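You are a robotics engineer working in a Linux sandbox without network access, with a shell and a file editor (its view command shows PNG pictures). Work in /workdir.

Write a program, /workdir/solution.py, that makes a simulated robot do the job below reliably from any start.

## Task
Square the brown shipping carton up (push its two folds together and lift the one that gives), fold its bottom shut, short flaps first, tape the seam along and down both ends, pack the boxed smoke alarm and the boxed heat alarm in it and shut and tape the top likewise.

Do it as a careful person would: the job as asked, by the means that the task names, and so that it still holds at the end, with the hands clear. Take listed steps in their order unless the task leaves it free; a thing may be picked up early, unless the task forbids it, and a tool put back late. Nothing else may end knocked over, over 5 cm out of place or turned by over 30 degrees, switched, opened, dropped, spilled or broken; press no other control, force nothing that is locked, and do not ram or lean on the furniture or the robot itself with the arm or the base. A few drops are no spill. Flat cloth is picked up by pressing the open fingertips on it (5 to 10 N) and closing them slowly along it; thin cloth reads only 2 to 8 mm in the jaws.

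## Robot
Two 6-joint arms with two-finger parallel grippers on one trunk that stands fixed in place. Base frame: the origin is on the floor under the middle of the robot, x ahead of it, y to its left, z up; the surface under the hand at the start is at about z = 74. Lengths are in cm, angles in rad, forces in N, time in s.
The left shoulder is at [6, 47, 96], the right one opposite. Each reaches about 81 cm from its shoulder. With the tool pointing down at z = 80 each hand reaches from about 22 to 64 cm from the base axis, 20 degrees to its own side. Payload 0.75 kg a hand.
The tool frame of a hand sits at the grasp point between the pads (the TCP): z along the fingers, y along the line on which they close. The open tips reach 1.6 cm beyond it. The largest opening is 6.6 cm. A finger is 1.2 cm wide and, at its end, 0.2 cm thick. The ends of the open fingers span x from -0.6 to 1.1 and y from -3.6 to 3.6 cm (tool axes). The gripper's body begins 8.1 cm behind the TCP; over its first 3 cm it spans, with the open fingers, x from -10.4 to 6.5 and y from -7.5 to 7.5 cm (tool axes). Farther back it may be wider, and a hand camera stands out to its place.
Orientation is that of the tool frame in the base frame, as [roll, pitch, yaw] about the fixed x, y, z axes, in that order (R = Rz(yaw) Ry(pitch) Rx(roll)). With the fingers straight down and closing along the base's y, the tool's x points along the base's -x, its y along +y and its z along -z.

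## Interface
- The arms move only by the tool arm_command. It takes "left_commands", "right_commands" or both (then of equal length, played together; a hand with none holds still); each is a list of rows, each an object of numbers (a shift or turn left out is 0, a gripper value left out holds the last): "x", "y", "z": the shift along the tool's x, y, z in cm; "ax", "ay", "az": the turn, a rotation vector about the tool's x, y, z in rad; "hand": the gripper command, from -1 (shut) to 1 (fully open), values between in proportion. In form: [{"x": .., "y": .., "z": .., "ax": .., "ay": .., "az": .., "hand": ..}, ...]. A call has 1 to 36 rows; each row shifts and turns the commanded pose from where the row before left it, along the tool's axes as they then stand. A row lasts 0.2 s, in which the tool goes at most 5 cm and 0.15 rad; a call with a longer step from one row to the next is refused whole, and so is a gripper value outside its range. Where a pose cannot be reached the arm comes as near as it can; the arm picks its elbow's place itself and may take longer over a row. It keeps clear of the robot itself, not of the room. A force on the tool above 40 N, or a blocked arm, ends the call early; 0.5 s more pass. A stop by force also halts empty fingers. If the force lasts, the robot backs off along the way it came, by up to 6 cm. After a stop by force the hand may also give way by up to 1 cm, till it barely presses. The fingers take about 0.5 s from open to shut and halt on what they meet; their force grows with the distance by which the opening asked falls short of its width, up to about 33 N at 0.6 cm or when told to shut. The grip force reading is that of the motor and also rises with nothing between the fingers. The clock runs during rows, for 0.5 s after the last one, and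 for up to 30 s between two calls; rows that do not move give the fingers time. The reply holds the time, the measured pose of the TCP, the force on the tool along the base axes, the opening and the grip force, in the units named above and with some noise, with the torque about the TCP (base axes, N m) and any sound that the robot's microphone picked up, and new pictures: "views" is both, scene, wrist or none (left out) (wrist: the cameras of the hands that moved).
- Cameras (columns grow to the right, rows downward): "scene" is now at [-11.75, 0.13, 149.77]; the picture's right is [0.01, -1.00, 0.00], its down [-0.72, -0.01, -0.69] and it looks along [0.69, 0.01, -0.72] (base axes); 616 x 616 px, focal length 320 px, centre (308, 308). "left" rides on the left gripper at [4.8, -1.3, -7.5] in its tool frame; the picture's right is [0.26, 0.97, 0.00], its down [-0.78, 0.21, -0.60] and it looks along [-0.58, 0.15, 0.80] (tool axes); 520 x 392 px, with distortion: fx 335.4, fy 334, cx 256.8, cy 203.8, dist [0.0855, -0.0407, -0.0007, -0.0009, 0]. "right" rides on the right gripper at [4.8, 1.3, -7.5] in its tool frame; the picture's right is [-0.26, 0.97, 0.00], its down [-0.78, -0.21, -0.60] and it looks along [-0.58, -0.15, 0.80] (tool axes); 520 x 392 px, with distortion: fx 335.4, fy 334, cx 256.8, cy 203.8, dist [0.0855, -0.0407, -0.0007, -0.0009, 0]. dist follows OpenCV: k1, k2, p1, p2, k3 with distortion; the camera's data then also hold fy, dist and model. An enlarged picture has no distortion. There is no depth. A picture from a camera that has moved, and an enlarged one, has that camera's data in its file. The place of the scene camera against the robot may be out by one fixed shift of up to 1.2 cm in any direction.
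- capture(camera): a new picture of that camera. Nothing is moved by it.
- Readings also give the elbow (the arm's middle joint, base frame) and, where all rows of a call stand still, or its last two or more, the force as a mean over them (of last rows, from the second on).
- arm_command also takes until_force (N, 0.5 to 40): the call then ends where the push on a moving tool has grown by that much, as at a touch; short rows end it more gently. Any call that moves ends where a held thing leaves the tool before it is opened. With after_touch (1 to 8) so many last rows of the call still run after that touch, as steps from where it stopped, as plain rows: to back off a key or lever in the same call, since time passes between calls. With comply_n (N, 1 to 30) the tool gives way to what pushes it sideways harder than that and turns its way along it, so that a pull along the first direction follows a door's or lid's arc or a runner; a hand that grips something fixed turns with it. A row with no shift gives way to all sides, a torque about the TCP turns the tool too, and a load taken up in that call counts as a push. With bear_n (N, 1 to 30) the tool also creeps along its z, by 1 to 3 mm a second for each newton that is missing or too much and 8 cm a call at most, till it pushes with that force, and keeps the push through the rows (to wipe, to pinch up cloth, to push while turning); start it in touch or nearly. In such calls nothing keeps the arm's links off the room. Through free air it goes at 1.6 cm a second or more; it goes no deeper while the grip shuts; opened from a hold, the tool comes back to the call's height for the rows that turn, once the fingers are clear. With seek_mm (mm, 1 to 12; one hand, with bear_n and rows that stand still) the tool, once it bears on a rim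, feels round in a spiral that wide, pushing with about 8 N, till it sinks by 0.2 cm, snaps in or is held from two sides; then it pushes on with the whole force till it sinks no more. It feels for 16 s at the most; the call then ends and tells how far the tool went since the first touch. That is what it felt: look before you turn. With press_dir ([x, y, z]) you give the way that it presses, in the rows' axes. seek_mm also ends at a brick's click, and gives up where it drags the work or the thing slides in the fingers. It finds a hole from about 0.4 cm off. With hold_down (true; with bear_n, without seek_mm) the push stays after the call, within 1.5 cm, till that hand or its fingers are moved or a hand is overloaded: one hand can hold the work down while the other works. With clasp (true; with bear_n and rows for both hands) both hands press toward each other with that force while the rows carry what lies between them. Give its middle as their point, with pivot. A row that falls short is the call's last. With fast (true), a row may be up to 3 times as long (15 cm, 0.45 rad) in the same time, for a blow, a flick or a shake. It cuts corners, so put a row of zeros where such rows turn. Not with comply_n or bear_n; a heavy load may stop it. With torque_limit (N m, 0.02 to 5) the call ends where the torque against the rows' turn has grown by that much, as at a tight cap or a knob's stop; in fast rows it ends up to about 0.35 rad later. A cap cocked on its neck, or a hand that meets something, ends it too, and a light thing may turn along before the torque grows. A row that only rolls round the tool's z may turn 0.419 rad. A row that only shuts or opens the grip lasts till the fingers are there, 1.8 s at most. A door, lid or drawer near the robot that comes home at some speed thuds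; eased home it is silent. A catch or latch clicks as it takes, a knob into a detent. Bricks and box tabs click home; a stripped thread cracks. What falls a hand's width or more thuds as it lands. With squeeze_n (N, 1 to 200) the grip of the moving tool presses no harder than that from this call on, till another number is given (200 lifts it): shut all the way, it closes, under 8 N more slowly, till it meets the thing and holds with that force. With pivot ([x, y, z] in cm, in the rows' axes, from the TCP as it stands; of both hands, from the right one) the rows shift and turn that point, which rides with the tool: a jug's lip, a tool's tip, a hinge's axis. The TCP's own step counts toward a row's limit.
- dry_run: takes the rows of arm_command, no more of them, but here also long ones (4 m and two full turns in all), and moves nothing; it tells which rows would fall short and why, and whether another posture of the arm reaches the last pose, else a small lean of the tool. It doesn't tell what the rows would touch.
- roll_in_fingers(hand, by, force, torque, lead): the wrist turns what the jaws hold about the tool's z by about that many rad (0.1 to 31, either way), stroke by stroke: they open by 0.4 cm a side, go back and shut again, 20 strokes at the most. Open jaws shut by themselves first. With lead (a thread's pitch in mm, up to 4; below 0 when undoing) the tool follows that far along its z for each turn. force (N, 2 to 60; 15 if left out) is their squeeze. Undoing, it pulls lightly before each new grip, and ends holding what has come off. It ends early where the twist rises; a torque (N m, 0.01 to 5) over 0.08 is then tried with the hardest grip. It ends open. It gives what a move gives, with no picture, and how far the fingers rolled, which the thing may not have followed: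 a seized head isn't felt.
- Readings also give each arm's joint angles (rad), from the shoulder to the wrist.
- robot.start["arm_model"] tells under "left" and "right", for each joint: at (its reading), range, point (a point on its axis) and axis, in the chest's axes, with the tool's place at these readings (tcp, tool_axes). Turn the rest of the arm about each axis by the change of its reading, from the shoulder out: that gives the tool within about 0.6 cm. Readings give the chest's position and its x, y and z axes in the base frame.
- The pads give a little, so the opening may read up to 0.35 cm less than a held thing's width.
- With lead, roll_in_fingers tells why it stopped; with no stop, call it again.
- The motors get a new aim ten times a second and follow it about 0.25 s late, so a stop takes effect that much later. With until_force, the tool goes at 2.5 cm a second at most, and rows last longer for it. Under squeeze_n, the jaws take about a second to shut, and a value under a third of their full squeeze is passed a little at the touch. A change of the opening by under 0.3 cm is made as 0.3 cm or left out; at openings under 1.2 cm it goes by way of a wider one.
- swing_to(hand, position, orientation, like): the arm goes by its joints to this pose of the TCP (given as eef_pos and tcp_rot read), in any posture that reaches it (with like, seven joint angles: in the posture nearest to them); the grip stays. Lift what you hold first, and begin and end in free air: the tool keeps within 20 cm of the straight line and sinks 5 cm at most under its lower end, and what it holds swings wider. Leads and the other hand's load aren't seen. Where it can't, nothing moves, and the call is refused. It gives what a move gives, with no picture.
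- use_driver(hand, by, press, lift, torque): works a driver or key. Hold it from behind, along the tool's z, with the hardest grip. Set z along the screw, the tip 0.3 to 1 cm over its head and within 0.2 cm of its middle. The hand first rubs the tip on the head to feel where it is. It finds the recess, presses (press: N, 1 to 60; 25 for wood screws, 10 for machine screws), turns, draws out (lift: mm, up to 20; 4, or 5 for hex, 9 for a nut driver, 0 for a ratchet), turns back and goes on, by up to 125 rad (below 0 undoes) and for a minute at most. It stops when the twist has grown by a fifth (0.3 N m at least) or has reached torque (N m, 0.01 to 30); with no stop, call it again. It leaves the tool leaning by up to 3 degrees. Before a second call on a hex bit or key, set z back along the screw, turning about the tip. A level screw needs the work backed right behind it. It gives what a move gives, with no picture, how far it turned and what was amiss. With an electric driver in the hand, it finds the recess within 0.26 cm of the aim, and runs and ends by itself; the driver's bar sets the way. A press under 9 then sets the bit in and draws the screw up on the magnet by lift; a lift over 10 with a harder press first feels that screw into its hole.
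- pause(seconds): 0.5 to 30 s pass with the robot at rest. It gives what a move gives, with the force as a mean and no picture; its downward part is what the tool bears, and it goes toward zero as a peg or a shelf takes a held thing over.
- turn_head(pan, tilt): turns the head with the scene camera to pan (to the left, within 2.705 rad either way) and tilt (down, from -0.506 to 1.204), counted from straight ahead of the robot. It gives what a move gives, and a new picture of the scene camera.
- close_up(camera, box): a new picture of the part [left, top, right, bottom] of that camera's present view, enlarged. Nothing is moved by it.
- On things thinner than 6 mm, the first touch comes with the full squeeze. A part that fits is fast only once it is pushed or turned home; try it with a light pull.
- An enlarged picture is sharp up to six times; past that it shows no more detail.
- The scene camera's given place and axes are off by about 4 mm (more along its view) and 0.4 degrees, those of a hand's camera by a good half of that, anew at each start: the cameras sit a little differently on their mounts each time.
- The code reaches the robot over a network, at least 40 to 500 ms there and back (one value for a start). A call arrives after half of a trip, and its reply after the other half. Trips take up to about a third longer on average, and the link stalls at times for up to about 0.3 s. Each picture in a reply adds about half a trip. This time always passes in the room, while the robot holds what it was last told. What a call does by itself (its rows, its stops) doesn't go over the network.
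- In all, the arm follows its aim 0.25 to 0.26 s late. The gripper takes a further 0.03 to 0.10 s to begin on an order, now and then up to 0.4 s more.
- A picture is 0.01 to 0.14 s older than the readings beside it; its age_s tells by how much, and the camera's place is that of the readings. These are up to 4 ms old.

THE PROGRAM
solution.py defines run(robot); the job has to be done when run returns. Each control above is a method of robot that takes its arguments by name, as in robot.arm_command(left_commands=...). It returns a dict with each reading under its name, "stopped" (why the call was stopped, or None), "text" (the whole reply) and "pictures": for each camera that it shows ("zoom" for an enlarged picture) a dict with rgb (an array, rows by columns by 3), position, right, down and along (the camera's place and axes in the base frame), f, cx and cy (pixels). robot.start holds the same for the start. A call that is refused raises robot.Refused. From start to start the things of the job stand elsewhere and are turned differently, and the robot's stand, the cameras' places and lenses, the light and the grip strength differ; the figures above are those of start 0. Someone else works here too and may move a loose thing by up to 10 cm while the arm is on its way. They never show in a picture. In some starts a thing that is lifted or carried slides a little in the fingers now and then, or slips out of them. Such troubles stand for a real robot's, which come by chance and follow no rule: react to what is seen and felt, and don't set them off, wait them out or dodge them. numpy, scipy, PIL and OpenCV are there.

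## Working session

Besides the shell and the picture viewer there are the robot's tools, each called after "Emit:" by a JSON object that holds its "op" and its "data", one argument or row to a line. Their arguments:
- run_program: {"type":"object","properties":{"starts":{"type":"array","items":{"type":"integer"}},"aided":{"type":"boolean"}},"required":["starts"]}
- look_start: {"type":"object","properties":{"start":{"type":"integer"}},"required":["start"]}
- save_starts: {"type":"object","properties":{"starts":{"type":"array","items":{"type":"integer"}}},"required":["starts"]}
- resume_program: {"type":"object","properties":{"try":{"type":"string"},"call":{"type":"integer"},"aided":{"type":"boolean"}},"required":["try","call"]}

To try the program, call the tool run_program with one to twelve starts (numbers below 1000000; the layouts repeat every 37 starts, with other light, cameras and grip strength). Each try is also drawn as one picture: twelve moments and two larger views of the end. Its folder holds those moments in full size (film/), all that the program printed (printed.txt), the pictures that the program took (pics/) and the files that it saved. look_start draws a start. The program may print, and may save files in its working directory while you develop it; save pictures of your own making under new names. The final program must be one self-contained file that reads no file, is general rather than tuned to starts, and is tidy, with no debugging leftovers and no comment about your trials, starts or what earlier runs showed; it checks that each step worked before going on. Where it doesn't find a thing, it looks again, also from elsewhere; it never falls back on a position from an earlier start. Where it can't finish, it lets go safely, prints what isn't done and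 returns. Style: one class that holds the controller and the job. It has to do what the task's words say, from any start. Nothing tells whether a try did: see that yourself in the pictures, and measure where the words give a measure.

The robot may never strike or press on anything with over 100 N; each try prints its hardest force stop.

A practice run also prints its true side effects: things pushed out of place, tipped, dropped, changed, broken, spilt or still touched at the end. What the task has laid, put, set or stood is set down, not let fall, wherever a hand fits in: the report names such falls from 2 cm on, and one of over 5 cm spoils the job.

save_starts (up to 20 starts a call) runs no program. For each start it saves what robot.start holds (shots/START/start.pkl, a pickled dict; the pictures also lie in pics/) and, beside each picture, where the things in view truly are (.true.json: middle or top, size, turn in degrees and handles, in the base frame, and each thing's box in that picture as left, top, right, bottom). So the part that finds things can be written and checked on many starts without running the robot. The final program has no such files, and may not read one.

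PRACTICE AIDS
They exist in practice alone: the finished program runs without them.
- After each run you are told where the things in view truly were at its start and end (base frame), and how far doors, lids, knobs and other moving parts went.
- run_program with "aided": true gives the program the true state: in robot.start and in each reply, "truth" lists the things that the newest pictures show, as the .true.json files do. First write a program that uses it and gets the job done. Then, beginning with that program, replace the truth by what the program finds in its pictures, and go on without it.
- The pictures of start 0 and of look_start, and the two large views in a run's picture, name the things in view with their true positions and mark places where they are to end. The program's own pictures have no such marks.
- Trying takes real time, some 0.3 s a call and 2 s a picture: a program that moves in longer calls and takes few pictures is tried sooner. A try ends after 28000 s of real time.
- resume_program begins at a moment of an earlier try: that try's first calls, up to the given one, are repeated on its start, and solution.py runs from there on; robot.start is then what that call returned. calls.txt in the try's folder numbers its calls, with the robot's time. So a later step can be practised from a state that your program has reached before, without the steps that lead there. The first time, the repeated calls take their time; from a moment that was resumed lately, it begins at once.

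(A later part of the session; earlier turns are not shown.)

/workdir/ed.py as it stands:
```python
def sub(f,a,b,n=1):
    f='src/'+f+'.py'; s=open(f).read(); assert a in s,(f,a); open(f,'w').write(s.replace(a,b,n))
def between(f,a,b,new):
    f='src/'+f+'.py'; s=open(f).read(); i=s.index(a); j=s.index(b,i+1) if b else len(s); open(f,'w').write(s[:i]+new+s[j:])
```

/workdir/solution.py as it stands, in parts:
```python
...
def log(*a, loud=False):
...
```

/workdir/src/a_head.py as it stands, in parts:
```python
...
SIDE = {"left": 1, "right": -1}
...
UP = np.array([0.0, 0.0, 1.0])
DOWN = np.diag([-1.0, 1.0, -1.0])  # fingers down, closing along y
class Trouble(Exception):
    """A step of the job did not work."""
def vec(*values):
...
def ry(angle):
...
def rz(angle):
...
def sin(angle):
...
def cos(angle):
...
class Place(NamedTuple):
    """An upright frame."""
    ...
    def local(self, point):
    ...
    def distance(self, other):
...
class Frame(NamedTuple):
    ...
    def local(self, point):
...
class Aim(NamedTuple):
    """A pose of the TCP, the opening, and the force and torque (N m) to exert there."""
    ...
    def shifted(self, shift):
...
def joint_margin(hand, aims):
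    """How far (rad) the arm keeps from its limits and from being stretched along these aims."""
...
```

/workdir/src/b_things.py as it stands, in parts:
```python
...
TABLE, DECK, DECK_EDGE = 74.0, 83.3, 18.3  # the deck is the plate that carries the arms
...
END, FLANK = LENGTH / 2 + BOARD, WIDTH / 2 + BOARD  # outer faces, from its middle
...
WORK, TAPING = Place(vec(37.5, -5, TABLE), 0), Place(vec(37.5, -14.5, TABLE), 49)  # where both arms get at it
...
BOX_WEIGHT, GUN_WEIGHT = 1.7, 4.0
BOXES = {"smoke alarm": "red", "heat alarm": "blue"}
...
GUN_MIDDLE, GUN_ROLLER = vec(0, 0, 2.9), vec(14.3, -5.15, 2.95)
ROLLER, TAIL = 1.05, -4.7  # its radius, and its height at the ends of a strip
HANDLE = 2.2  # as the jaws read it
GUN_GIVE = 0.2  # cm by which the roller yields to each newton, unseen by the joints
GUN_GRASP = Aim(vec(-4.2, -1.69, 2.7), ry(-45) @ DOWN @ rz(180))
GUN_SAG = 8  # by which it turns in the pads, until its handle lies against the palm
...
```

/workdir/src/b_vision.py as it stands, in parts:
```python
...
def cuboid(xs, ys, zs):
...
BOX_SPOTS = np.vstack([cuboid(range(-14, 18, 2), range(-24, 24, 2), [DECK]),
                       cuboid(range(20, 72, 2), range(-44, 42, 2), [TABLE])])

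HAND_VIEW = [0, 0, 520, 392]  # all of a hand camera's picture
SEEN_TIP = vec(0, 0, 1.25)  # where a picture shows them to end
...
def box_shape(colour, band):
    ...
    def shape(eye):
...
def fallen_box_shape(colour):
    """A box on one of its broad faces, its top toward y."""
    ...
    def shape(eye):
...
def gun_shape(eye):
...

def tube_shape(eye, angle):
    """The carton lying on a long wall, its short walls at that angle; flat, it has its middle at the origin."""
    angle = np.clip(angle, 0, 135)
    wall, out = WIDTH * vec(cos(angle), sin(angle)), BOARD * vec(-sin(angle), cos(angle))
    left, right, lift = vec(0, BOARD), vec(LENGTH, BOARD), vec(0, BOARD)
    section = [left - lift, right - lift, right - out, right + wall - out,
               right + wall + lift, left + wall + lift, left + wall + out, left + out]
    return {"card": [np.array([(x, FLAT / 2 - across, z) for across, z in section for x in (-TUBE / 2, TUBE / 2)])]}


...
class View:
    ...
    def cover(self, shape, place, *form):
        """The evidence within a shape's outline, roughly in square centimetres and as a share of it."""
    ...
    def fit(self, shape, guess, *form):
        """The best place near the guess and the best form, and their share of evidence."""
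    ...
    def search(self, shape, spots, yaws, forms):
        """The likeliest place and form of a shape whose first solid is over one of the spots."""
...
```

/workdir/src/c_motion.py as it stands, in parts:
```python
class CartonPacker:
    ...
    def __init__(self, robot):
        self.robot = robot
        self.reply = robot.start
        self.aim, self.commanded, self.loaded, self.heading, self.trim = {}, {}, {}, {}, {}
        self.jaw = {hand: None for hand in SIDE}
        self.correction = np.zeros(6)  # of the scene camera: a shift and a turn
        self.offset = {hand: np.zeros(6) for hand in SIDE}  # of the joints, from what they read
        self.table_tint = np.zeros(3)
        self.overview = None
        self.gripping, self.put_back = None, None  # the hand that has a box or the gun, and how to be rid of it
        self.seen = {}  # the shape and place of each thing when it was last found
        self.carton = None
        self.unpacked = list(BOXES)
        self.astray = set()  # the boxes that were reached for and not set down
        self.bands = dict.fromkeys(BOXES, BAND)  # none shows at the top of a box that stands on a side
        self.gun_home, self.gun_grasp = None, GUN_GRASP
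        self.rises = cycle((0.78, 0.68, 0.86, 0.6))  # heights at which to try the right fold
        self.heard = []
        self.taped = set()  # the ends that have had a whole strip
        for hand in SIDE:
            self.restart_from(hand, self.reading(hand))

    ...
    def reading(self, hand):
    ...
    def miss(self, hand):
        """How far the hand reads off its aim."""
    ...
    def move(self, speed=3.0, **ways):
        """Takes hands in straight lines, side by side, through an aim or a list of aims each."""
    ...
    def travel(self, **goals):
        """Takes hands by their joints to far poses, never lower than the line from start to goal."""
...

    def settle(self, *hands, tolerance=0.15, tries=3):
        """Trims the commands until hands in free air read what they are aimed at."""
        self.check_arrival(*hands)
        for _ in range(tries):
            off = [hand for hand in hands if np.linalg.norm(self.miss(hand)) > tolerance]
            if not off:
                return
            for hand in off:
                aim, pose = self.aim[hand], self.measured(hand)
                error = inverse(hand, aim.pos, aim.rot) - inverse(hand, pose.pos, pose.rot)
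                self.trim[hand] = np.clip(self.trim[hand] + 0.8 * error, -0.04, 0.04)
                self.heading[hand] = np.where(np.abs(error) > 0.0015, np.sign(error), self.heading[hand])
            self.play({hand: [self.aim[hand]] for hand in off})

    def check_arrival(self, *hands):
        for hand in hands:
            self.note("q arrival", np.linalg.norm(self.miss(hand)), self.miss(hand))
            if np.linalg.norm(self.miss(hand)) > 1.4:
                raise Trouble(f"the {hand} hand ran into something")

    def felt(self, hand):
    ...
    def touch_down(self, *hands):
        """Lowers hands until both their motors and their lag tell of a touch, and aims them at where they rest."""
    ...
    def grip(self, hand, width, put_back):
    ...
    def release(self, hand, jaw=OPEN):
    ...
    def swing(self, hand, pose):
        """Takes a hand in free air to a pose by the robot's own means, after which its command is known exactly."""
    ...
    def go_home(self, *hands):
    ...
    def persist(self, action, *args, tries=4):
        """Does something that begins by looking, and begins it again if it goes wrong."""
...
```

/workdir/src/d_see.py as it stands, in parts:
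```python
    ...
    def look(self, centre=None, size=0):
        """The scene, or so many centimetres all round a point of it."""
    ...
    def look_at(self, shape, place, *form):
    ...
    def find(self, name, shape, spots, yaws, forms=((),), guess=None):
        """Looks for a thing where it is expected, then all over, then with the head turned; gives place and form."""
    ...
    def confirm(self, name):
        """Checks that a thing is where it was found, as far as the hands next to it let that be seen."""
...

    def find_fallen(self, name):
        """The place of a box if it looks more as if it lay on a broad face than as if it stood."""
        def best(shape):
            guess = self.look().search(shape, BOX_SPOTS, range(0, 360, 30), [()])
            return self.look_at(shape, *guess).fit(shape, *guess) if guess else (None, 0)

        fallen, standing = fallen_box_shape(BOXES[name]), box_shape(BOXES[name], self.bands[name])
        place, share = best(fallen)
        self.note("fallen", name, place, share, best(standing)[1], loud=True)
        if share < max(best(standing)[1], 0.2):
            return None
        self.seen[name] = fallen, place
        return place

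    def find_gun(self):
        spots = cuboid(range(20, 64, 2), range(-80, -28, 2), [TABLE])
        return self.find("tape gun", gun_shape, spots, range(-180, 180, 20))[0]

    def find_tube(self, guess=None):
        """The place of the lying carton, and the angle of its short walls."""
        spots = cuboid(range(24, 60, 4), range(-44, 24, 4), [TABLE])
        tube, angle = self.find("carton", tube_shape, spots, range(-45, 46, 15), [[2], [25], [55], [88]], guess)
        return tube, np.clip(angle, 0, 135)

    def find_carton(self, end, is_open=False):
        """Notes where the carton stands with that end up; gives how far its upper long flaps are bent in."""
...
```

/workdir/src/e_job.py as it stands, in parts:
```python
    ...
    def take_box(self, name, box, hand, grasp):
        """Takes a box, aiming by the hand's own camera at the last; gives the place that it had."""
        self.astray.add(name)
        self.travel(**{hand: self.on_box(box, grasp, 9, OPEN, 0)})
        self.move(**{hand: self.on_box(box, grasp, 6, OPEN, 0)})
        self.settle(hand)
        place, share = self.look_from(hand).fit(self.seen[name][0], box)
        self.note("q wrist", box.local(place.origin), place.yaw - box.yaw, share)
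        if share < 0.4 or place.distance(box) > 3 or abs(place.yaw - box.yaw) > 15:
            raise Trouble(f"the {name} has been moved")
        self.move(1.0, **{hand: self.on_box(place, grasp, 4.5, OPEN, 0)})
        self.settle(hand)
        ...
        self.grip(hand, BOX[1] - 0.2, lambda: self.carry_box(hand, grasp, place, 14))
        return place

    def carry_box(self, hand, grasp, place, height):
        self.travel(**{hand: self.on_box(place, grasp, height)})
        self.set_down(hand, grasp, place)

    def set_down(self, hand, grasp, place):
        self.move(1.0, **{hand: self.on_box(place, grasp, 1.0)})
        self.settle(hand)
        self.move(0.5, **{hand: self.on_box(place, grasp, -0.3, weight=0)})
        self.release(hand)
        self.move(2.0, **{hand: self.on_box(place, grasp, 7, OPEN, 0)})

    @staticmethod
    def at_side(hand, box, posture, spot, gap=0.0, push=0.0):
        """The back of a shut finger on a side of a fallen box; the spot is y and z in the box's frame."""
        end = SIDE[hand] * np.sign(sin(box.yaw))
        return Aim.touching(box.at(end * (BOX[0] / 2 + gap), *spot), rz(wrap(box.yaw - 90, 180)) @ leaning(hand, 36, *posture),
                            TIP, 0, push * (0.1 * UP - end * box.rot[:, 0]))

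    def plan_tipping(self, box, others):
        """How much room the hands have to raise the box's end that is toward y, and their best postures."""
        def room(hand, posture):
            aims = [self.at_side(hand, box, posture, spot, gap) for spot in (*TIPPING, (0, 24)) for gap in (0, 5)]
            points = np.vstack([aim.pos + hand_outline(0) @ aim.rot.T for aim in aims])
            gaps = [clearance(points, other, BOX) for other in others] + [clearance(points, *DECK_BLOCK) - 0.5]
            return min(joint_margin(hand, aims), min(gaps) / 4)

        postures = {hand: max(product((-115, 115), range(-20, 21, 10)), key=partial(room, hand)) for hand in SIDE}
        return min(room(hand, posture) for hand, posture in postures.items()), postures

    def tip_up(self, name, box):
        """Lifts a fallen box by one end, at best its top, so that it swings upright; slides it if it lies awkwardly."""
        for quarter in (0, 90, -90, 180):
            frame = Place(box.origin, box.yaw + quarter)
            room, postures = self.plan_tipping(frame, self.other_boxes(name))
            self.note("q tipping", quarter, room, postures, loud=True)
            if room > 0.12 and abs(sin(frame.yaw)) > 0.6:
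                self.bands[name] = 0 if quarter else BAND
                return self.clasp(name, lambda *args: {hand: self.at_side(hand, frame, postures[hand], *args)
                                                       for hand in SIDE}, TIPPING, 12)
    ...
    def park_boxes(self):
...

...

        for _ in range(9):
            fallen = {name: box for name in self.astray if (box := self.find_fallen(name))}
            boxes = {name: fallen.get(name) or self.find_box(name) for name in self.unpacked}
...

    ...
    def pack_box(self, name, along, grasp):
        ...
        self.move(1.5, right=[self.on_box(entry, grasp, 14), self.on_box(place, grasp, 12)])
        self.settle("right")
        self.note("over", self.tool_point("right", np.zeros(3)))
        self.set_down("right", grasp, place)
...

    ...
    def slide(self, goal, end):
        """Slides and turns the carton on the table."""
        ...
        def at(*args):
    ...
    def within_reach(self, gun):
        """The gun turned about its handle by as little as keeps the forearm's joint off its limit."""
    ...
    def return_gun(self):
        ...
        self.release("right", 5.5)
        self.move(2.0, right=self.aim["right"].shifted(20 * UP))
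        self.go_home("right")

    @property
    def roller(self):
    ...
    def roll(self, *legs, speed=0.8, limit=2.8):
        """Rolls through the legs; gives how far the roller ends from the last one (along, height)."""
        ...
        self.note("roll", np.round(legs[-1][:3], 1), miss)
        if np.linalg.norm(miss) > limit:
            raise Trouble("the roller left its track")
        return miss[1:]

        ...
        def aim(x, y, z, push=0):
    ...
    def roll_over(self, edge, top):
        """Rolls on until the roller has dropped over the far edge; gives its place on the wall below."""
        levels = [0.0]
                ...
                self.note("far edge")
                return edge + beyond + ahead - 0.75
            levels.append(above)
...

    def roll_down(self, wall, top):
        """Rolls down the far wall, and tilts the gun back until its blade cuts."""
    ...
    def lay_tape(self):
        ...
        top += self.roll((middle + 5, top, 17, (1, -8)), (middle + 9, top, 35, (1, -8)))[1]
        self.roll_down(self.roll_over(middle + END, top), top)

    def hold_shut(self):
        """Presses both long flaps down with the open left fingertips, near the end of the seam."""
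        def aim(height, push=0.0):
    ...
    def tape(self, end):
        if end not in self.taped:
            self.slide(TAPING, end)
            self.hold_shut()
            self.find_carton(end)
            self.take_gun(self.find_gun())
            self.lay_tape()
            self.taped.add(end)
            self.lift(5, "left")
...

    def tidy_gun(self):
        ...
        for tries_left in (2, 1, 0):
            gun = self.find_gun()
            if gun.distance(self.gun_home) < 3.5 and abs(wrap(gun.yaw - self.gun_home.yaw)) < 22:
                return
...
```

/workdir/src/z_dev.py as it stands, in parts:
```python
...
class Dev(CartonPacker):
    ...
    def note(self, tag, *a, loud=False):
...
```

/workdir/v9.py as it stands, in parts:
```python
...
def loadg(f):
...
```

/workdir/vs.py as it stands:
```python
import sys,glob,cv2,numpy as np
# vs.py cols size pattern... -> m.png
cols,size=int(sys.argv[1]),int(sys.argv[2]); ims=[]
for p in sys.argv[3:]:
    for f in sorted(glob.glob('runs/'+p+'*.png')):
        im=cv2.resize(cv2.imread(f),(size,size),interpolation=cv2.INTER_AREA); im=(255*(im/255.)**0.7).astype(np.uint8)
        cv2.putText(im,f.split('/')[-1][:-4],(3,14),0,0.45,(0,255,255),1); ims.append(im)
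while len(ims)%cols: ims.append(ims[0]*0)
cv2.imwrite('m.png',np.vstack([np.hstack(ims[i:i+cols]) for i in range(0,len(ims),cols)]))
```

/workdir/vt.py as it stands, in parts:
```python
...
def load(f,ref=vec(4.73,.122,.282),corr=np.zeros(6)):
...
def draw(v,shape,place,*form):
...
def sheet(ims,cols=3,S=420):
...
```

View /workdir/m.png

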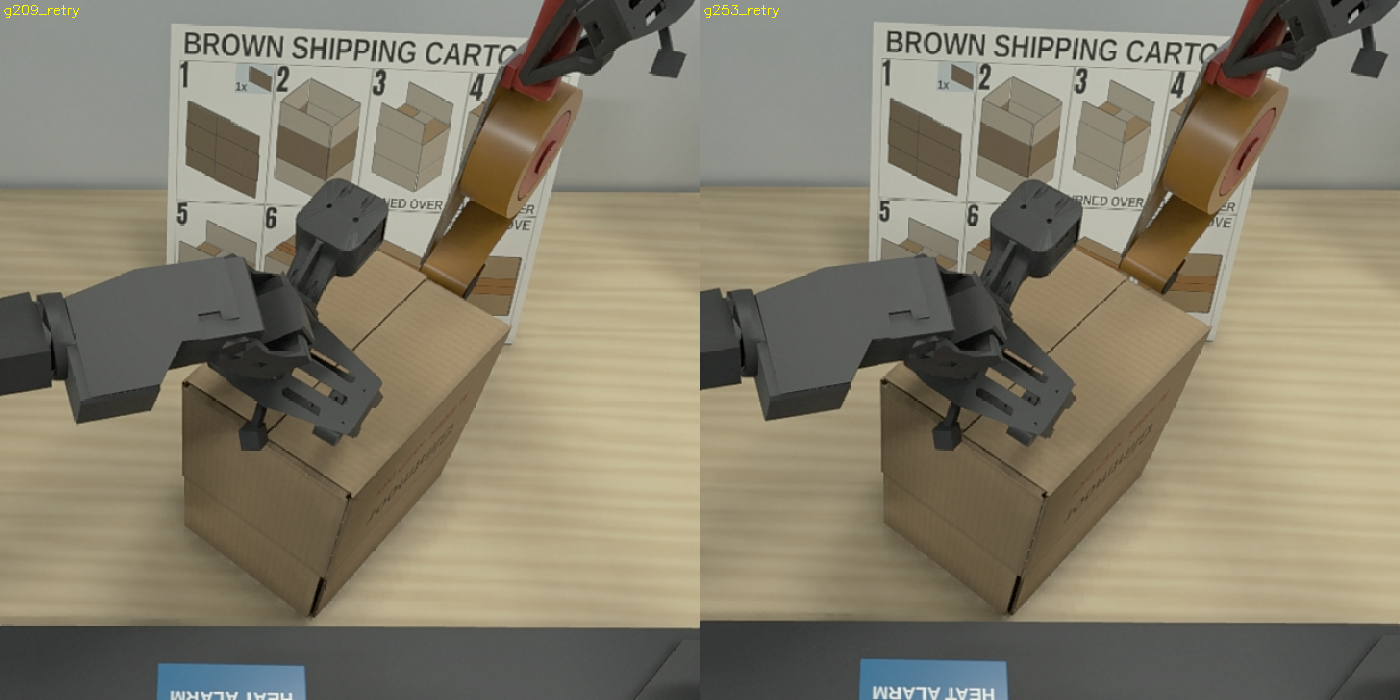

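```bash
cd /workdir && cat > /tmp/p.py <<'EOF'
import sys; sys.path.insert(0,'/workdir')
from ed import *
sub('c_motion','''    def settle(self, *hands, tolerance=0.15, tries=3):
        """Trims the commands until hands in free air read what they are aimed at."""
        self.check_arrival(*hands)
        for _ in range(tries):
            off = [hand for hand in hands if np.linalg.norm(self.miss(hand)) > tolerance]
''','''    def settle(self, *hands, limit=1.7):
        """Trims the commands until hands in free air read what they are aimed at."""
        self.check_arrival(*hands, limit=limit)
        for _ in range(3):
            off = [hand for hand in hands if np.linalg.norm(self.miss(hand)) > 0.15]
''')
sub('c_motion','def check_arrival(self, *hands):','def check_arrival(self, *hands, limit=1.7):')
sub('c_motion','> 1.4:\n                raise Trouble(f"the {hand} hand ran','> limit:\n                raise Trouble(f"the {hand} hand ran')
sub('e_job','''        self.settle("right")
        self.heard.clear()''','''        self.settle("right", limit=4)
        self.heard.clear()''')
EOF
python3 /tmp/p.py; grep -n "tolerance\|tries=" src/*.py | cut -c1-120; awk '$1>=431 && $1<=540' runs/121_start43/log.txt | grep -v "q arr\|q down" | cut -c1-130; python3 vs.py 3 520 121_start43/g457 121_start43/g534 121_start43/g553; ls runs/121_start43 | grep "^g5" | tr '\n' ' '
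```

```text
src/c_motion.py:283:    def persist(self, action, *args, tries=4):
src/e_job.py:713:                ("setting the boxes aside", lambda: self.persist(self.park_boxes, tries=6)),
src/e_job.py:714:                ("squaring the carton up", lambda: self.persist(self.square_up, tries=8)),
src/e_job.py:717:                ("taping the bottom", lambda: self.persist(self.tape, "bottom", tries=5)),
src/e_job.py:721:                ("taping the top", lambda: self.persist(self.tape, "top", tries=5))]
431 gun held [-4.13 -1.69  2.6 ] [ 0.   -7.35 -0.  ] 0.49  
436 roll [-13.4  -4.7  -5. ] [0.18 0.59 0.03] rip 
437 roll [-12.8  -1.5  -5. ] [-0.04  0.03 -0.17] rip 
438 roll [-12.8   0.   -5. ] [-0.11  0.02 -0.15] rip 
439 roll [-12.8   0.4  -5. ] [-0.01  0.03 -0.16]  
440 roll [-12.8   0.8  -5. ] [0.15 0.15 0.15]  
441 roll [-12.8   1.2  -5. ] [0.49 1.07 0.69] rip 
442 roll [-12.8   1.6  -5. ] [0.92 4.29 0.83]  
443 roll [-9.6  1.6 -5. ] [0.14 0.19 0.31] rip 
444 roll [-2.4  1.9 -5. ] [-0.22 -0.2  -0.09] rip, rip 
444 on top  
449 roll [ 9.6  1.8 35. ] [ 0.46 -0.18  0.46] rip, rip, rip, rip, rip 
450 roll [11.5  2.3 50. ] [ 0.37 -0.21  0.08] rip 
451 roll [12.3  2.3 56. ] [ 0.46 -0.29  0.17]  
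452 roll [12.8  2.3 56. ] [0.47 0.03 0.09]  
453 roll [13.3  2.3 56. ] [ 0.23  0.67 -0.78]  
454 roll [13.8  2.3 56. ] [ 0.2   0.39 -1.02]  
455 roll [14.3  2.3 56. ] [ 0.2   0.48 -1.07]  
455 far edge  
456 roll [14.  -0.2 65. ] [ 0.69 -3.35  1.44]  
457 retry tape the roller left its track  | (37.3 -14.6 80.5|51) wall 90 B 90 - 90 90 T 90 90 90 90 gun x 0.1 tilt 88
477 seen carton (37.8 -14.6 86.4|51) 0.81 24.87  ERR 0.54 0.02 0.5 | (37.3 -14.6 80.5|51) wall - B - - - 90 T 90 90 90 90
480 still (37.8 -14.6 86.4|51) (37.9 -14.6 86.4|51) 308.48 309.27 0.59  
481 held shut [-0.13  7.72  0.29]  
482 seen carton (37.9 -14.5 86.4|51) 0.48 25.25  ERR 0.64 0.11 -0.0 | (37.3 -14.6 80.5|51) wall 90 B 90 - 90 90 T 90 90 90 90
484 seen tape gun (42.8 -53.6 74.0|4) 0.92  ERR -0.13 0.34 0.4
489 still (42.8 -53.6 74.0|4) (42.8 -53.5 74.0|4) 101.90 102.16 0.90  
498 gun held [-4.21 -1.69  2.6 ] [ 0.   -7.15 -0.  ] 0.49  
504 roll [-13.4  -4.7  -5. ] [0.47 0.56 0.17] rip 
505 roll [-12.8  -1.5  -5. ] [ 0.12  0.05 -0.02] rip 
506 roll [-12.8   0.   -5. ] [ 0.12  0.   -0.03] rip 
507 roll [-12.8   0.4  -5. ] [ 0.19  0.01 -0.06]  
508 roll [-12.8   0.8  -5. ] [0.68 0.61 0.69] rip 
509 roll [-12.8   1.2  -5. ] [1.03 2.06 1.1 ]  
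510 roll [-9.6  1.6 -5. ] [0.47 0.3  0.31] rip 
511 roll [-2.4  1.9 -5. ] [-0.02 -0.14 -0.05] rip 
511 on top  
516 roll [ 9.6  1.8 35. ] [ 0.45 -0.15  0.32] rip, rip, rip, rip, rip 
517 roll [11.5  2.2 50. ] [ 0.27 -0.31  0.07] rip 
518 roll [12.3  2.2 56. ] [ 0.41 -0.32  0.04]  
519 roll [12.8  2.2 56. ] [ 0.47 -0.33  0.06]  
520 roll [13.3  2.2 56. ] [-0.02  0.82 -1.08]  
521 roll [13.8  2.2 56. ] [ 0.08  0.55 -1.29]  
521 far edge  
522 roll [13.6 -0.3 65. ] [0.55 0.09 0.15] rip 
523 roll [13.7 -4.1 65. ] [ 0.62 -0.08  0.57] rip 
524 roll [13.6 -4.7 56. ] [ 0.53 -0.13  0.42]  
525 roll [13.6 -4.7 48. ] [ 0.5  -0.15  0.32]  
526 roll [13.6 -4.7 44. ] [ 0.48 -0.04  0.31] snap 
527 roll [16.6  6.  30. ] [ 0.39 -0.29  0.36]  
534 retry tape a thing slipped out of the fingers thud | (37.6 -14.7 80.5|52) wall - B - - - 90 T - 90 - 90
540 seen carton (38.2 -14.6 86.4|53) 0.82 24.14  ERR 0.51 0.04 0.7 | (37.6 -14.7 80.5|52) wall - B - - - 90 T 90 90 90 90
g534_retry.json g534_retry.png g540_carton.json g540_carton.png g543_tape_gun.json g543_tape_gun.png g545_tape_gun.json g545_tape_gun.png g552_tape_gun.json g552_tape_gun.png g553_retry.json g553_retry.png g554_carton.json g554_carton.png g557_tape_gun.json g557_tape_gun.png g559_tape_gun.json g559_tape_gun.png g566_tape_gun.json g566_tape_gun.png g567_retry.json g567_retry.png g568_carton.json g568_carton.png g571_tape_gun.json g571_tape_gun.png g573_tape_gun.json g573_tape_gun.png g580_tape_gun.json g580_tape_gun.png g581_failed.json g581_failed.png 
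```

View /workdir/m.png

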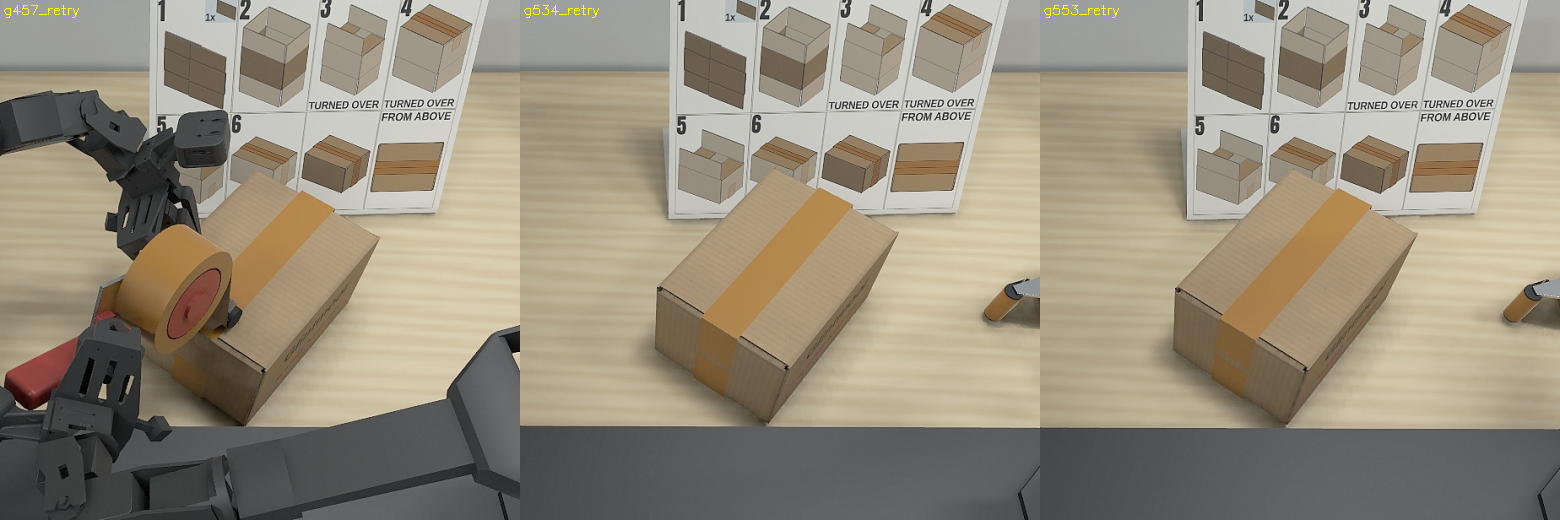

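```bash
cd /workdir && python3 - <<'EOF'
import glob,re,numpy as np
rows=[]
for f in sorted(glob.glob('runs/1[012][0-9]_*/log.txt')):
    L=[l for l in open(f) if ' roll [' in l or 'far edge' in l]
    for i,l in enumerate(L):
        if 'far edge' in l and i+1<len(L):
            g=lambda s:[float(x) for x in re.findall(r'-?\d+\.\d*',s)]
            a,b=g(L[i-1]),g(L[i+1]); c=g(L[i+2]) if i+2<len(L) else [0]*6
            rows.append((f[5:16],a[0]+a[4],a[5],b[0],b[4],b[5],c[5],L[i+1].split(']')[-1].strip(),L[i+2].split(']')[-1].strip() if i+2<len(L) else ''))
R=np.array([r[1:7] for r in rows]); np.set_printoptions(precision=2,suppress=True)
print(len(R)); print('dropped at, above, wall aim, miss along, miss z, miss z low')
for q in (0,5,25,50,75,95,100): print(q,np.percentile(R,q,axis=0))
import collections; print(collections.Counter((r[7],r[8]) for r in rows))
for r in rows:
    if r[5]>0.45 or r[4]<-0.5 or r[7]!='rip': print(r[0],np.array(r[1:7]),r[7:])
EOF
python3 vs.py 3 520 121_start43/g543 121_start43/g545 121_start43/g552; grep "seen tape" runs/121_start43/log.txt | tail -5; python3 -c "
import json;j=json.load(open('/workdir/runs/121_start43/g543_tape_gun.json'));print([t for t in j['truth'] if 'gun' in t['name']])"
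```

```text
97
dropped at, above, wall aim, miss along, miss z, miss z low
0 [12.19 -2.31 11.6  -3.36 -0.69 -0.5 ]
5 [12.86 -2.04 12.18 -1.38 -0.52 -0.19]
25 [13.36 -1.6  12.7  -0.41 -0.11  0.12]
50 [13.75 -1.38 13.   -0.15  0.15  0.41]
75 [14.08 -1.21 13.4   0.06  0.36  0.66]
95 [14.79 -1.06 14.1   0.38  0.99  1.01]
100 [17.11 -0.25 16.4   0.56  1.45  4.26]
Counter({('rip', 'rip'): 87, ('rip', 'rip, snap, rip'): 5, ('', ''): 3, ('snap', 'rip'): 1, ('', 'rip'): 1})
100_start15 [13.09 -1.08 12.1   0.15  0.87  1.24] ('rip', 'rip')
100_start3/ [13.52 -1.4  12.7  -0.06  0.55  0.64] ('rip', 'rip')
100_start3/ [13.43 -1.66 13.5  -1.09  0.3   0.13] ('rip', 'rip, snap, rip')
101_start2/ [13.62 -1.47 13.2  -0.73  0.12  0.12] ('rip', 'rip')
101_start6/ [13.52 -1.2  13.2  -3.36  1.45  3.18] ('', '')
101_start6/ [14.02 -0.88 12.9   0.56  1.41  3.83] ('', '')
101_start7/ [13.82 -1.12 13.    0.22  0.71  1.  ] ('rip', 'rip')
101_start9/ [14.9  -0.25 15.6  -3.24  1.31  4.26] ('', '')
101_start9/ [14.01 -1.99 13.4  -0.87 -0.08 -0.25] ('rip', 'rip')
101_start9/ [13.01 -1.99 12.3  -0.72  0.16  0.02] ('rip', 'rip, snap, rip')
102_start1/ [14.26 -2.02 14.2  -0.73 -0.12 -0.04] ('rip', 'rip')
102_start10 [14.1  -1.26 13.2   0.39  0.52  1.06] ('rip', 'rip')
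102_start10 [13.1  -0.92 12.5  -3.21  1.36 -0.01] ('snap', 'rip')
102_start10 [13.53 -1.31 12.8   0.43  0.46  0.9 ] ('rip', 'rip')
102_start13 [14.57 -1.14 13.7  -0.24  0.91  0.94] ('rip', 'rip')
102_start9/ [13.31 -1.38 12.8  -0.43  0.53  0.79] ('rip', 'rip')
102_start9/ [12.38 -1.63 12.3  -0.58  0.3   0.51] ('rip', 'rip')
106_start11 [17.11 -1.1  16.4  -2.12  0.69  0.04] ('rip', 'rip')
106_start23 [13.73 -1.31 12.9  -0.44  0.48  0.6 ] ('rip', 'rip')
116_start25 [14.08 -1.68 13.3  -0.74 -0.33 -0.09] ('rip', 'rip')
116_start25 [14.26 -2.31 13.5  -1.19 -0.69 -0.5 ] ('rip', 'rip, snap, rip')
116_start28 [14.68 -1.15 13.9  -0.68  0.52  0.75] ('rip', 'rip')
116_start32 [14.46 -1.11 13.7  -0.64  0.68  1.  ] ('rip', 'rip')
116_start33 [14.55 -2.3  13.8  -1.05 -0.67 -0.13] ('rip', 'rip')
116_start35 [14.87 -2.26 14.1  -0.72 -0.32 -0.16] ('rip', 'rip')
116_start35 [14.4  -2.17 13.6  -0.67 -0.51 -0.28] ('rip', 'rip')
121_start43 [14.78 -1.07 14.   -3.35  1.44  0.17] ('', 'rip')
121_start46 [13.87 -1.1  13.1  -0.29  0.67  0.86] ('rip', 'rip')
566 seen tape gun (38.3 -59.5 74.0|45) 0.24  ERR -0.23 0.80 -24.0
571 seen tape gun (38.6 -59.9 74.0|45) 0.25  ERR 0.12 0.39 -23.6
573 seen tape gun (38.6 -59.9 74.0|45) 0.25  ERR 0.11 0.38 -23.5
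576 seen tape gun 0  
580 seen tape gun (38.3 -59.5 74.0|45) 0.24  ERR -0.24 0.82 -24.0
[{'name': 'red tape gun', 'centre': [38.5, -60.3, 76.7], 'size': [30.7, 12.5, 5.8], 'yaw': 69.0, 'tilt': 176, 'foot_top_z': [72.7, 80.8], 'handles': [[33.6, -68.5, 76.1]]}]
```

View /workdir/m.png

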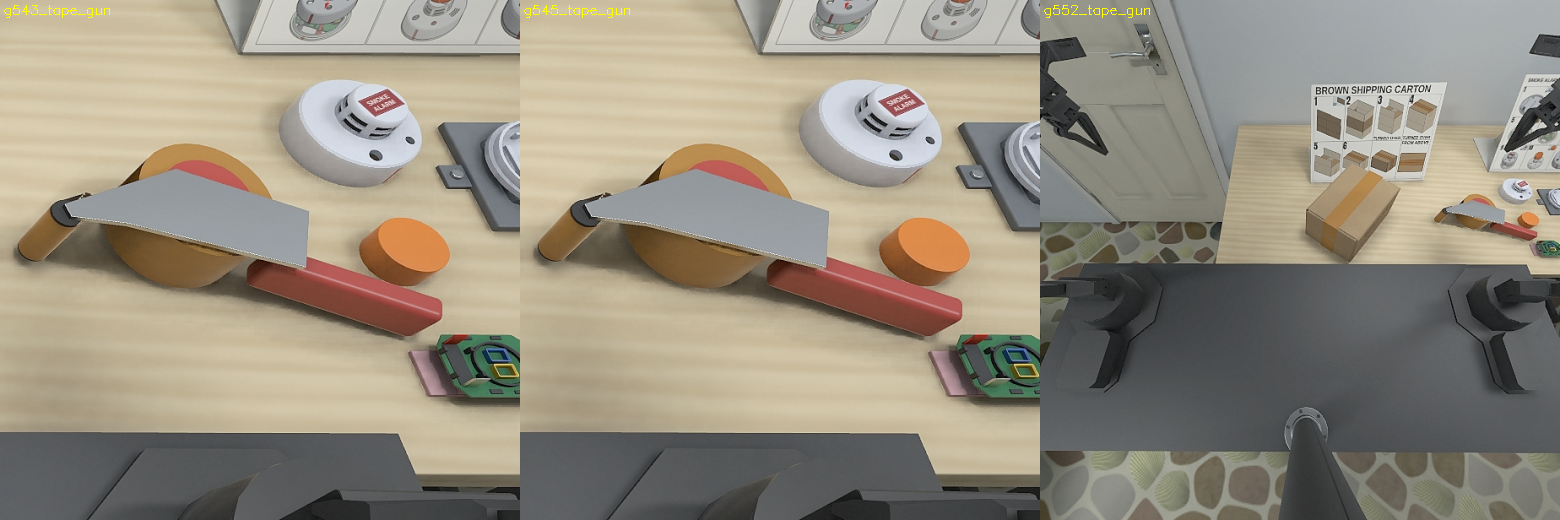

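```bash
cd /workdir && python3 - <<'EOF'
import glob,re,numpy as np
rows=[]
for f in sorted(glob.glob('runs/1[012][0-9]_*/log.txt')):
    if int(f[5:8])<106: continue
    L=[l for l in open(f) if ' roll [' in l or 'far edge' in l]
    for i,l in enumerate(L):
        if 'far edge' in l and i+2<len(L):
            g=lambda s:[float(x) for x in re.findall(r'-?\d+\.\d*',s)]
            a,b,c=g(L[i-1]),g(L[i+1]),g(L[i+2])
            if b[4]>-2: rows.append((a[5],a[4],b[4],b[5],c[5],a[0]+a[4]-b[0]-b[4], 'snap' in L[i+2]))
R=np.array(rows); np.set_printoptions(precision=2,suppress=True); print(len(R))
for k,n in ((2,'along'),(3,'z'),(4,'zlow')):
    A=np.c_[R[:,0]+1.5,R[:,1],np.ones(len(R))]; w=np.linalg.lstsq(A,R[:,k],rcond=None)[0]; print(n,w,R[:,k].std(),(R[:,k]-A@w).std(),np.abs(R[:,k]-A@w).max())
    A=A[:,[0,2]]; w=np.linalg.lstsq(A,R[:,k],rcond=None)[0]; print(n,w,(R[:,k]-A@w).std())
print(R[R[:,-1]>0])
EOF
grep -h -B2 -A6 "rip, snap, rip" runs/116_start25/log.txt runs/106*/log.txt runs/121*/log.txt | cut -c1-100 | head -40
```

```text
57
along [ 0.44  0.22 -0.33] 0.3330346769175059 0.28296595050088735 0.740658883163468
along [ 0.48 -0.17] 0.2948105330345585
z [ 0.76  0.12 -0.11] 0.3470379430968714 0.23454242543533804 0.5188044434467146
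z [ 0.78 -0.03] 0.23842650067405485
zlow [ 0.89 -0.01  0.34] 0.3558014981185494 0.21110296903591882 0.5266317214549696
zlow [0.89 0.33] 0.21113142422636338
[[-2.31  1.06 -1.19 -0.69 -0.5   1.95  1.  ]]
472 far edge  
473 roll [13.5 -1.1 65. ] [ 0.01 -1.19 -0.69] rip 
474 roll [12.3 -4.9 65. ] [-0.02 -0.42 -0.5 ] rip, snap, rip 
475 roll [11.9 -4.4 56. ] [-0.04 -0.42 -0.75]  
476 roll [11.9 -4.4 48. ] [-0.02 -0.25 -0.39] snap 
477 roll [14.9  6.  30. ] [-0.17  0.07 -0.79]  
486 q down [75.98  0.03 -7.6   4.8 ]  
487 q down [75.73 -0.02 -9.43  5.5 ]  
488 q down [75.51 -0.04 -9.59  4.7 ]  
--
457 gun held [-3.05 -1.69  2.98] [ 0.   -0.97  0.  ] 0.47  
459 q arrival 0.56 [ 0.26 -0.33 -0.37]  
462 roll [-13.4  -4.7  -5. ] [ 0.13 -0.07  0.16] rip, snap, rip 
463 roll [-13.5  -1.5  -5. ] [ 0.02  0.09 -0.04] snap, rip 
464 roll [-13.4   0.   -5. ] [-0.04  0.01 -0.01]  
465 roll [-13.4   0.4  -5. ] [-0.05  0.04  0.01] rip 
466 roll [-13.4   0.8  -5. ] [-0.08  0.03  0.01]  
467 roll [-13.4   1.2  -5. ] [-0.11  0.05 -0.1 ]  
468 roll [-13.4   1.6  -5. ] [-0.18  0.04 -0.1 ]  
```

```bash
cd /workdir && cat > /tmp/p.py <<'EOF'
import sys; sys.path.insert(0,'/workdir')
from ed import *
sub('e_job','''has dropped over the far edge; gives its place on the wall below."""''','''has dropped over the far edge; gives the aims for the wall and for the top.

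        An arm that sticks drops less than usual, and has to be aimed the lower from there on.
        """''')
sub('e_job','return edge + beyond + ahead - 0.75','return edge + beyond + ahead - 0.75, top - 0.8 * (above + 1.5)')
sub('e_job','self.roll_down(self.roll_over(middle + END, top), top)','self.roll_down(*self.roll_over(middle + END, top))')
EOF
python3 /tmp/p.py; cat > v25.py <<'EOF'
exec(open('v9.py').read().split('ims=[]')[0])
v,T,j=loadg('121_start43/g543*'); t=T['red tape gun']; P=Place(vec(*t['centre'][:2],TABLE),t['yaw'])
n=v.picture['rgb'].shape[0]
for px in [(67,208),(178,169),(308,211),(306,268),(200,234),(75,218)]:
    d=v.axes.T@vec((px[0]*n/520-v.picture['cx'])/v.picture['f'],(px[1]*n/520-v.picture['cy'])/v.picture['f'],1)
    print(P.local(v.position+d*(79.7-v.position[2])/d[2]))
def flipped(eye):
    return {c:[s*vec(1,-1,-1)+5.7*UP for s in S] for c,S in gun_shape(UP).items()}
def flipped2(eye):
    return flipped(eye)|{'white':[np.array([(15,4.6,5.7),(5,-2.5,5.7),(-5.5,-2.7,5.7),(-5.5,3.3,5.7)])]}
ims=[]
for sh in (gun_shape,flipped,flipped2):
    f=v.fit(sh,P); print(f,v.cover(sh,f[0])); ims.append(draw(v,sh,f[0]))
sheet(ims,3,520)
print(P)
EOF
python3 v25.py
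```

```text
[14.26  4.7   5.7 ]
[ 6.42 -2.42  5.7 ]
[-3.36 -1.67  5.7 ]
[-3.32  4.09  5.7 ]
[4.39 3.63 5.7 ]
[13.57  5.48  5.7 ]
(Place(origin=array([ 38.5 , -59.91,  74.  ]), yaw=np.float64(44.216479027878336)), 0.2255764873443617) (np.float64(28.73643013406168), 0.2255764873443617)
(Place(origin=array([ 38.29, -59.88,  74.  ]), yaw=np.float64(65.19642821845544)), 0.35704563386054106) (np.float64(44.41839339897058), 0.35704563386054106)
(Place(origin=array([ 38.22, -59.48,  74.  ]), yaw=np.float64(66.75043729338685)), 0.46773847645820354) (np.float64(86.78864721838059), 0.46773847645820354)
Place(origin=array([ 38.5, -60.3,  74. ]), yaw=69.0)
```

View /workdir/m.png

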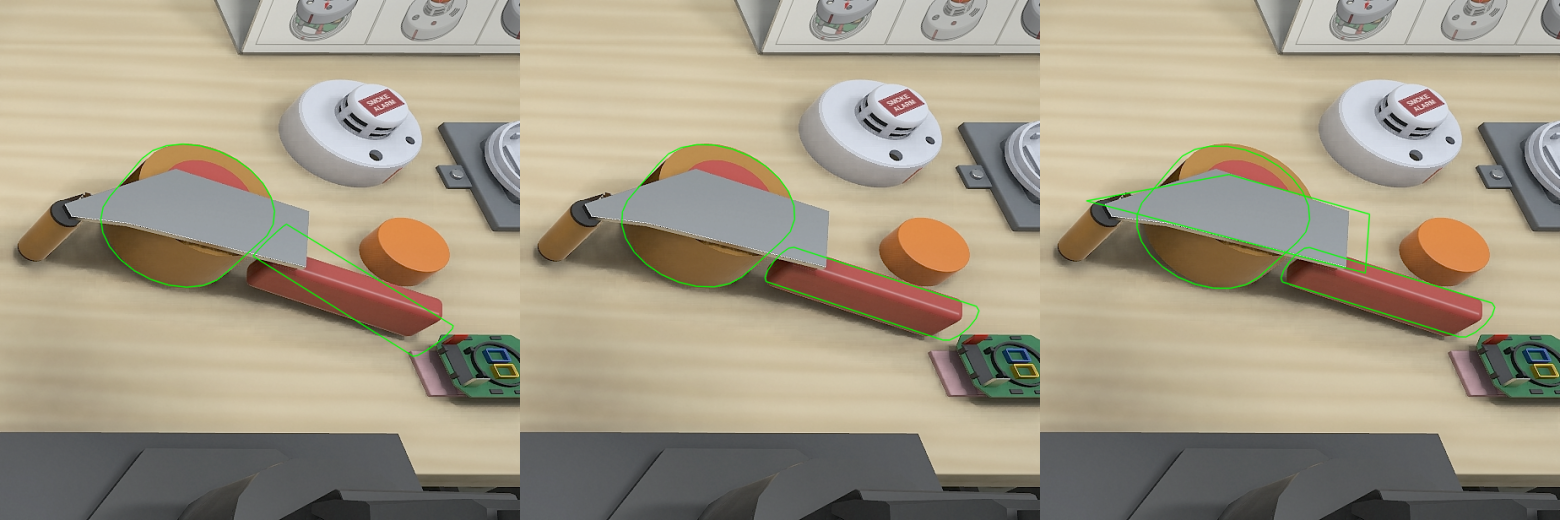

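```bash
cd /workdir && cat > /tmp/p.py <<'EOF'
import sys; sys.path.insert(0,'/workdir')
from ed import *
sub('b_vision','def tube_shape(','''def flipped_gun_shape(eye):
    """The gun upside down, with its side plate over the roll."""
    shape = {colour: [solid * vec(1, -1, -1) + 2 * GUN_MIDDLE for solid in solids] for colour, solids in gun_shape(UP).items()}
    return {**shape, "white": [np.array([(14, 5, 5.7), (6.2, -2.4, 5.7), (-3.5, -1.8, 5.7), (-3.5, 3.6, 5.7)])]}


def tube_shape(''')
sub('b_vision','HAND_VIEW =','''GUN_SPOTS = cuboid(range(20, 64, 2), range(-80, -20, 2), [TABLE])

HAND_VIEW =''')
sub('b_vision','''[TABLE])])

GUN_SPOTS''','''[TABLE])])
GUN_SPOTS''')
between('d_see','    def find_fallen(','    def find_tube(','''    def find_fallen(self, name):
        """The place of a box or the gun if it looks more as if it had fallen over than as it should."""
        def best(shape):
            guess = self.look().search(shape, spots, range(0, 360, 30), [()])
            return self.look_at(shape, *guess).fit(shape, *guess) if guess else (None, 0)

        if name not in self.astray:
            return None
        if name in BOXES:
            fallen, usual, spots = fallen_box_shape(BOXES[name]), box_shape(BOXES[name], self.bands[name]), BOX_SPOTS
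        else:
            fallen, usual, spots = flipped_gun_shape, gun_shape, GUN_SPOTS
        place, share = best(fallen)
        self.note("fallen", name, place, share, best(usual)[1], loud=True)
        if share < max(best(usual)[1], 0.2):
            return None
        self.seen[name] = fallen, place
        return place

    def find_gun(self):
        return self.find("tape gun", gun_shape, GUN_SPOTS, range(-180, 180, 20))[0]

''')
sub('e_job','for name in self.astray if (box','for name in self.unpacked if (box')
sub('c_motion','# the boxes that were reached for and not set down','# the things that were reached for and not set down')
sub('e_job','''                return place
        raise Trouble("the tape gun is out of reach")

    def take_gun(self, gun):
        place = self.within_reach(gun)
''','''                return place
        return None

    @staticmethod
    def on_butt(place, side, yaw, angle, pitch, height=0.0, jaw=0.0):
        """The right hand on the end of the handle, which is raised about the gun's tip by that angle."""
        spot = place.at(GUN_TIP - GUN_SPAN * cos(angle), side * GUN_GRASP.pos[1],
                        GUN_MIDDLE[2] * cos(angle) + GUN_SPAN * sin(angle) + height)
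        return Aim(spot, place.rot @ ry(pitch) @ rz(yaw) @ DOWN, jaw, np.r_[GUN_WEIGHT * sin(angle) * UP, 0, 0, 0])

    def relay_gun(self, gun, side):
        """Lifts the gun so that it hangs, turns it, and lays it down in its place; side is -1 if it is upside down."""
        def taking(yaw, pitch, twist):
            return partial(self.on_butt, gun, side, yaw + twist, pitch=pitch)

        def laying(yaw, twist, angle, height=0.0, jaw=0.0):
            home = Place(self.gun_home.origin, self.gun_home.yaw + twist)
            return self.on_butt(home, 1, yaw + 90 - 90 * side, angle, np.interp(angle, [0, 90], [15, -30]), height, jaw)

        def lay_down():
            self.travel(right=laying(yaw, home_twist, 90, 7))
            self.move(1.0, right=laying(yaw, home_twist, 90, 1.5))
            self.touch_down("right")
            self.move(1.5, right=[laying(yaw, home_twist, angle) for angle in range(85, -1, -5)])
            self.release("right", 5.5)
            self.move(2.0, right=laying(yaw, home_twist, 0, 20, 5.5))
            self.go_home("right")

        def ease(option):
            yaw, pitch, twist, home_twist = option
            margins = (joint_margin("right", [taking(yaw, pitch, twist)(0, height=height) for height in (0, 18, 36)]),
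                       joint_margin("right", [laying(yaw, home_twist, angle) for angle in (0, 30, 60, 90)]))
            return min(*margins, 0.3) - (abs(pitch) / 3 + abs(twist) + abs(home_twist)) / 200

        yaw, pitch, twist, home_twist = max(product((0, 180), (0, -20, 20), (0, -12, 12), (0, -15, 15)), key=ease)
        self.note("relay", yaw, pitch, twist, home_twist, ease((yaw, pitch, twist, home_twist)), loud=True)
        at = taking(yaw, pitch, twist)
        self.astray.add("tape gun")
        self.travel(right=at(0, height=20, jaw=5.5))
        self.move(right=at(0, height=7, jaw=5.5))
        self.settle("right")
        self.confirm("tape gun")
        self.move(1.0, right=at(0, jaw=5.5))
        self.settle("right")
        self.grip("right", HANDLE, lay_down)
        self.move(1.5, right=at(0, height=34))
        self.note("hanging")
        lay_down()

    def ready_gun(self):
        """Sees to it that the gun lies the right way up and can be taken; gives its place."""
        for _ in range(3):
            flipped = self.find_fallen("tape gun")
            gun = flipped or self.find_gun()
            if not flipped and self.within_reach(gun):
                return gun
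            self.relay_gun(gun, -1 if flipped else 1)
        raise Trouble("the tape gun lies so that it cannot be taken")

    def take_gun(self, gun):
        place = self.within_reach(gun)
        self.astray.add("tape gun")
''')
sub('e_job','''        self.move(2.0, right=self.aim["right"].shifted(20 * UP))
        self.go_home("right")
''','''        self.move(2.0, right=self.aim["right"].shifted(20 * UP))
        self.go_home("right")
        self.astray.remove("tape gun")
''')
sub('e_job','''        if end not in self.taped:
            self.slide(TAPING, end)
            self.hold_shut()
            self.find_carton(end)
            self.take_gun(self.find_gun())
''','''        if end not in self.taped:
            self.slide(TAPING, end)
            self.hold_shut()
            gun = self.ready_gun()
            self.find_carton(end)
            self.take_gun(gun)
''')
sub('e_job','''            gun = self.find_gun()
            if gun.distance(self.gun_home)''','''            gun = self.ready_gun()
            if gun.distance(self.gun_home)''')
sub('b_things','HANDLE = 2.2  # as the jaws read it\n','HANDLE = 2.2  # as the jaws read it\nGUN_TIP, GUN_SPAN = 15.3, 28.3  # its x, and its distance from where the end of the handle is gripped\n')
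EOF
python3 /tmp/p.py; ls runs/121_start43/cp_*; cat > x.py <<'EOF'
def custom(job):
    job.astray={'tape gun'}
    for hand in SIDE: job.swing(hand, job.reading(hand).shifted(UP))
    job.go_home(*SIDE)
    job.taped.add('top')
    job.persist(job.tidy_gun)
    job.note('end', loud=True)
EOF
python3 build.py cp=121_start43:$(ls runs/121_start43/cp_* | tail -1 | sed 's/.*cp_\([0-9]*\).*/\1/') notes=hanging x=x.py; sed -n 534,542p runs/121_start43/calls.txt
```

```text
runs/121_start43/cp_000_0_getting_ready.b64
runs/121_start43/cp_027_1_setting_the_boxes_aside.b64
runs/121_start43/cp_073_2_squaring_the_carton_up.b64
runs/121_start43/cp_129_3_standing_the_carton_bottom_up.b64
runs/121_start43/cp_144_4_folding_the_bottom_shut.b64
runs/121_start43/cp_177_5_taping_the_bottom.b64
runs/121_start43/cp_263_6_turning_the_carton_over.b64
runs/121_start43/cp_286_7_packing_the_alarms.b64
runs/121_start43/cp_364_8_folding_the_top_shut.b64
runs/121_start43/cp_401_9_taping_the_top.b64
runs/121_start43/cp_401_9_taping_the_top.b64
534 1047.3 s close_up
535 1049.2 s arm_command
536 1050.5 s arm_command
537 1053.3 s arm_command
538 1061.3 s arm_command
539 1063.7 s arm_command
540 1063.9 s close_up
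541 1064.4 s close_up
542 1064.8 s capture
```

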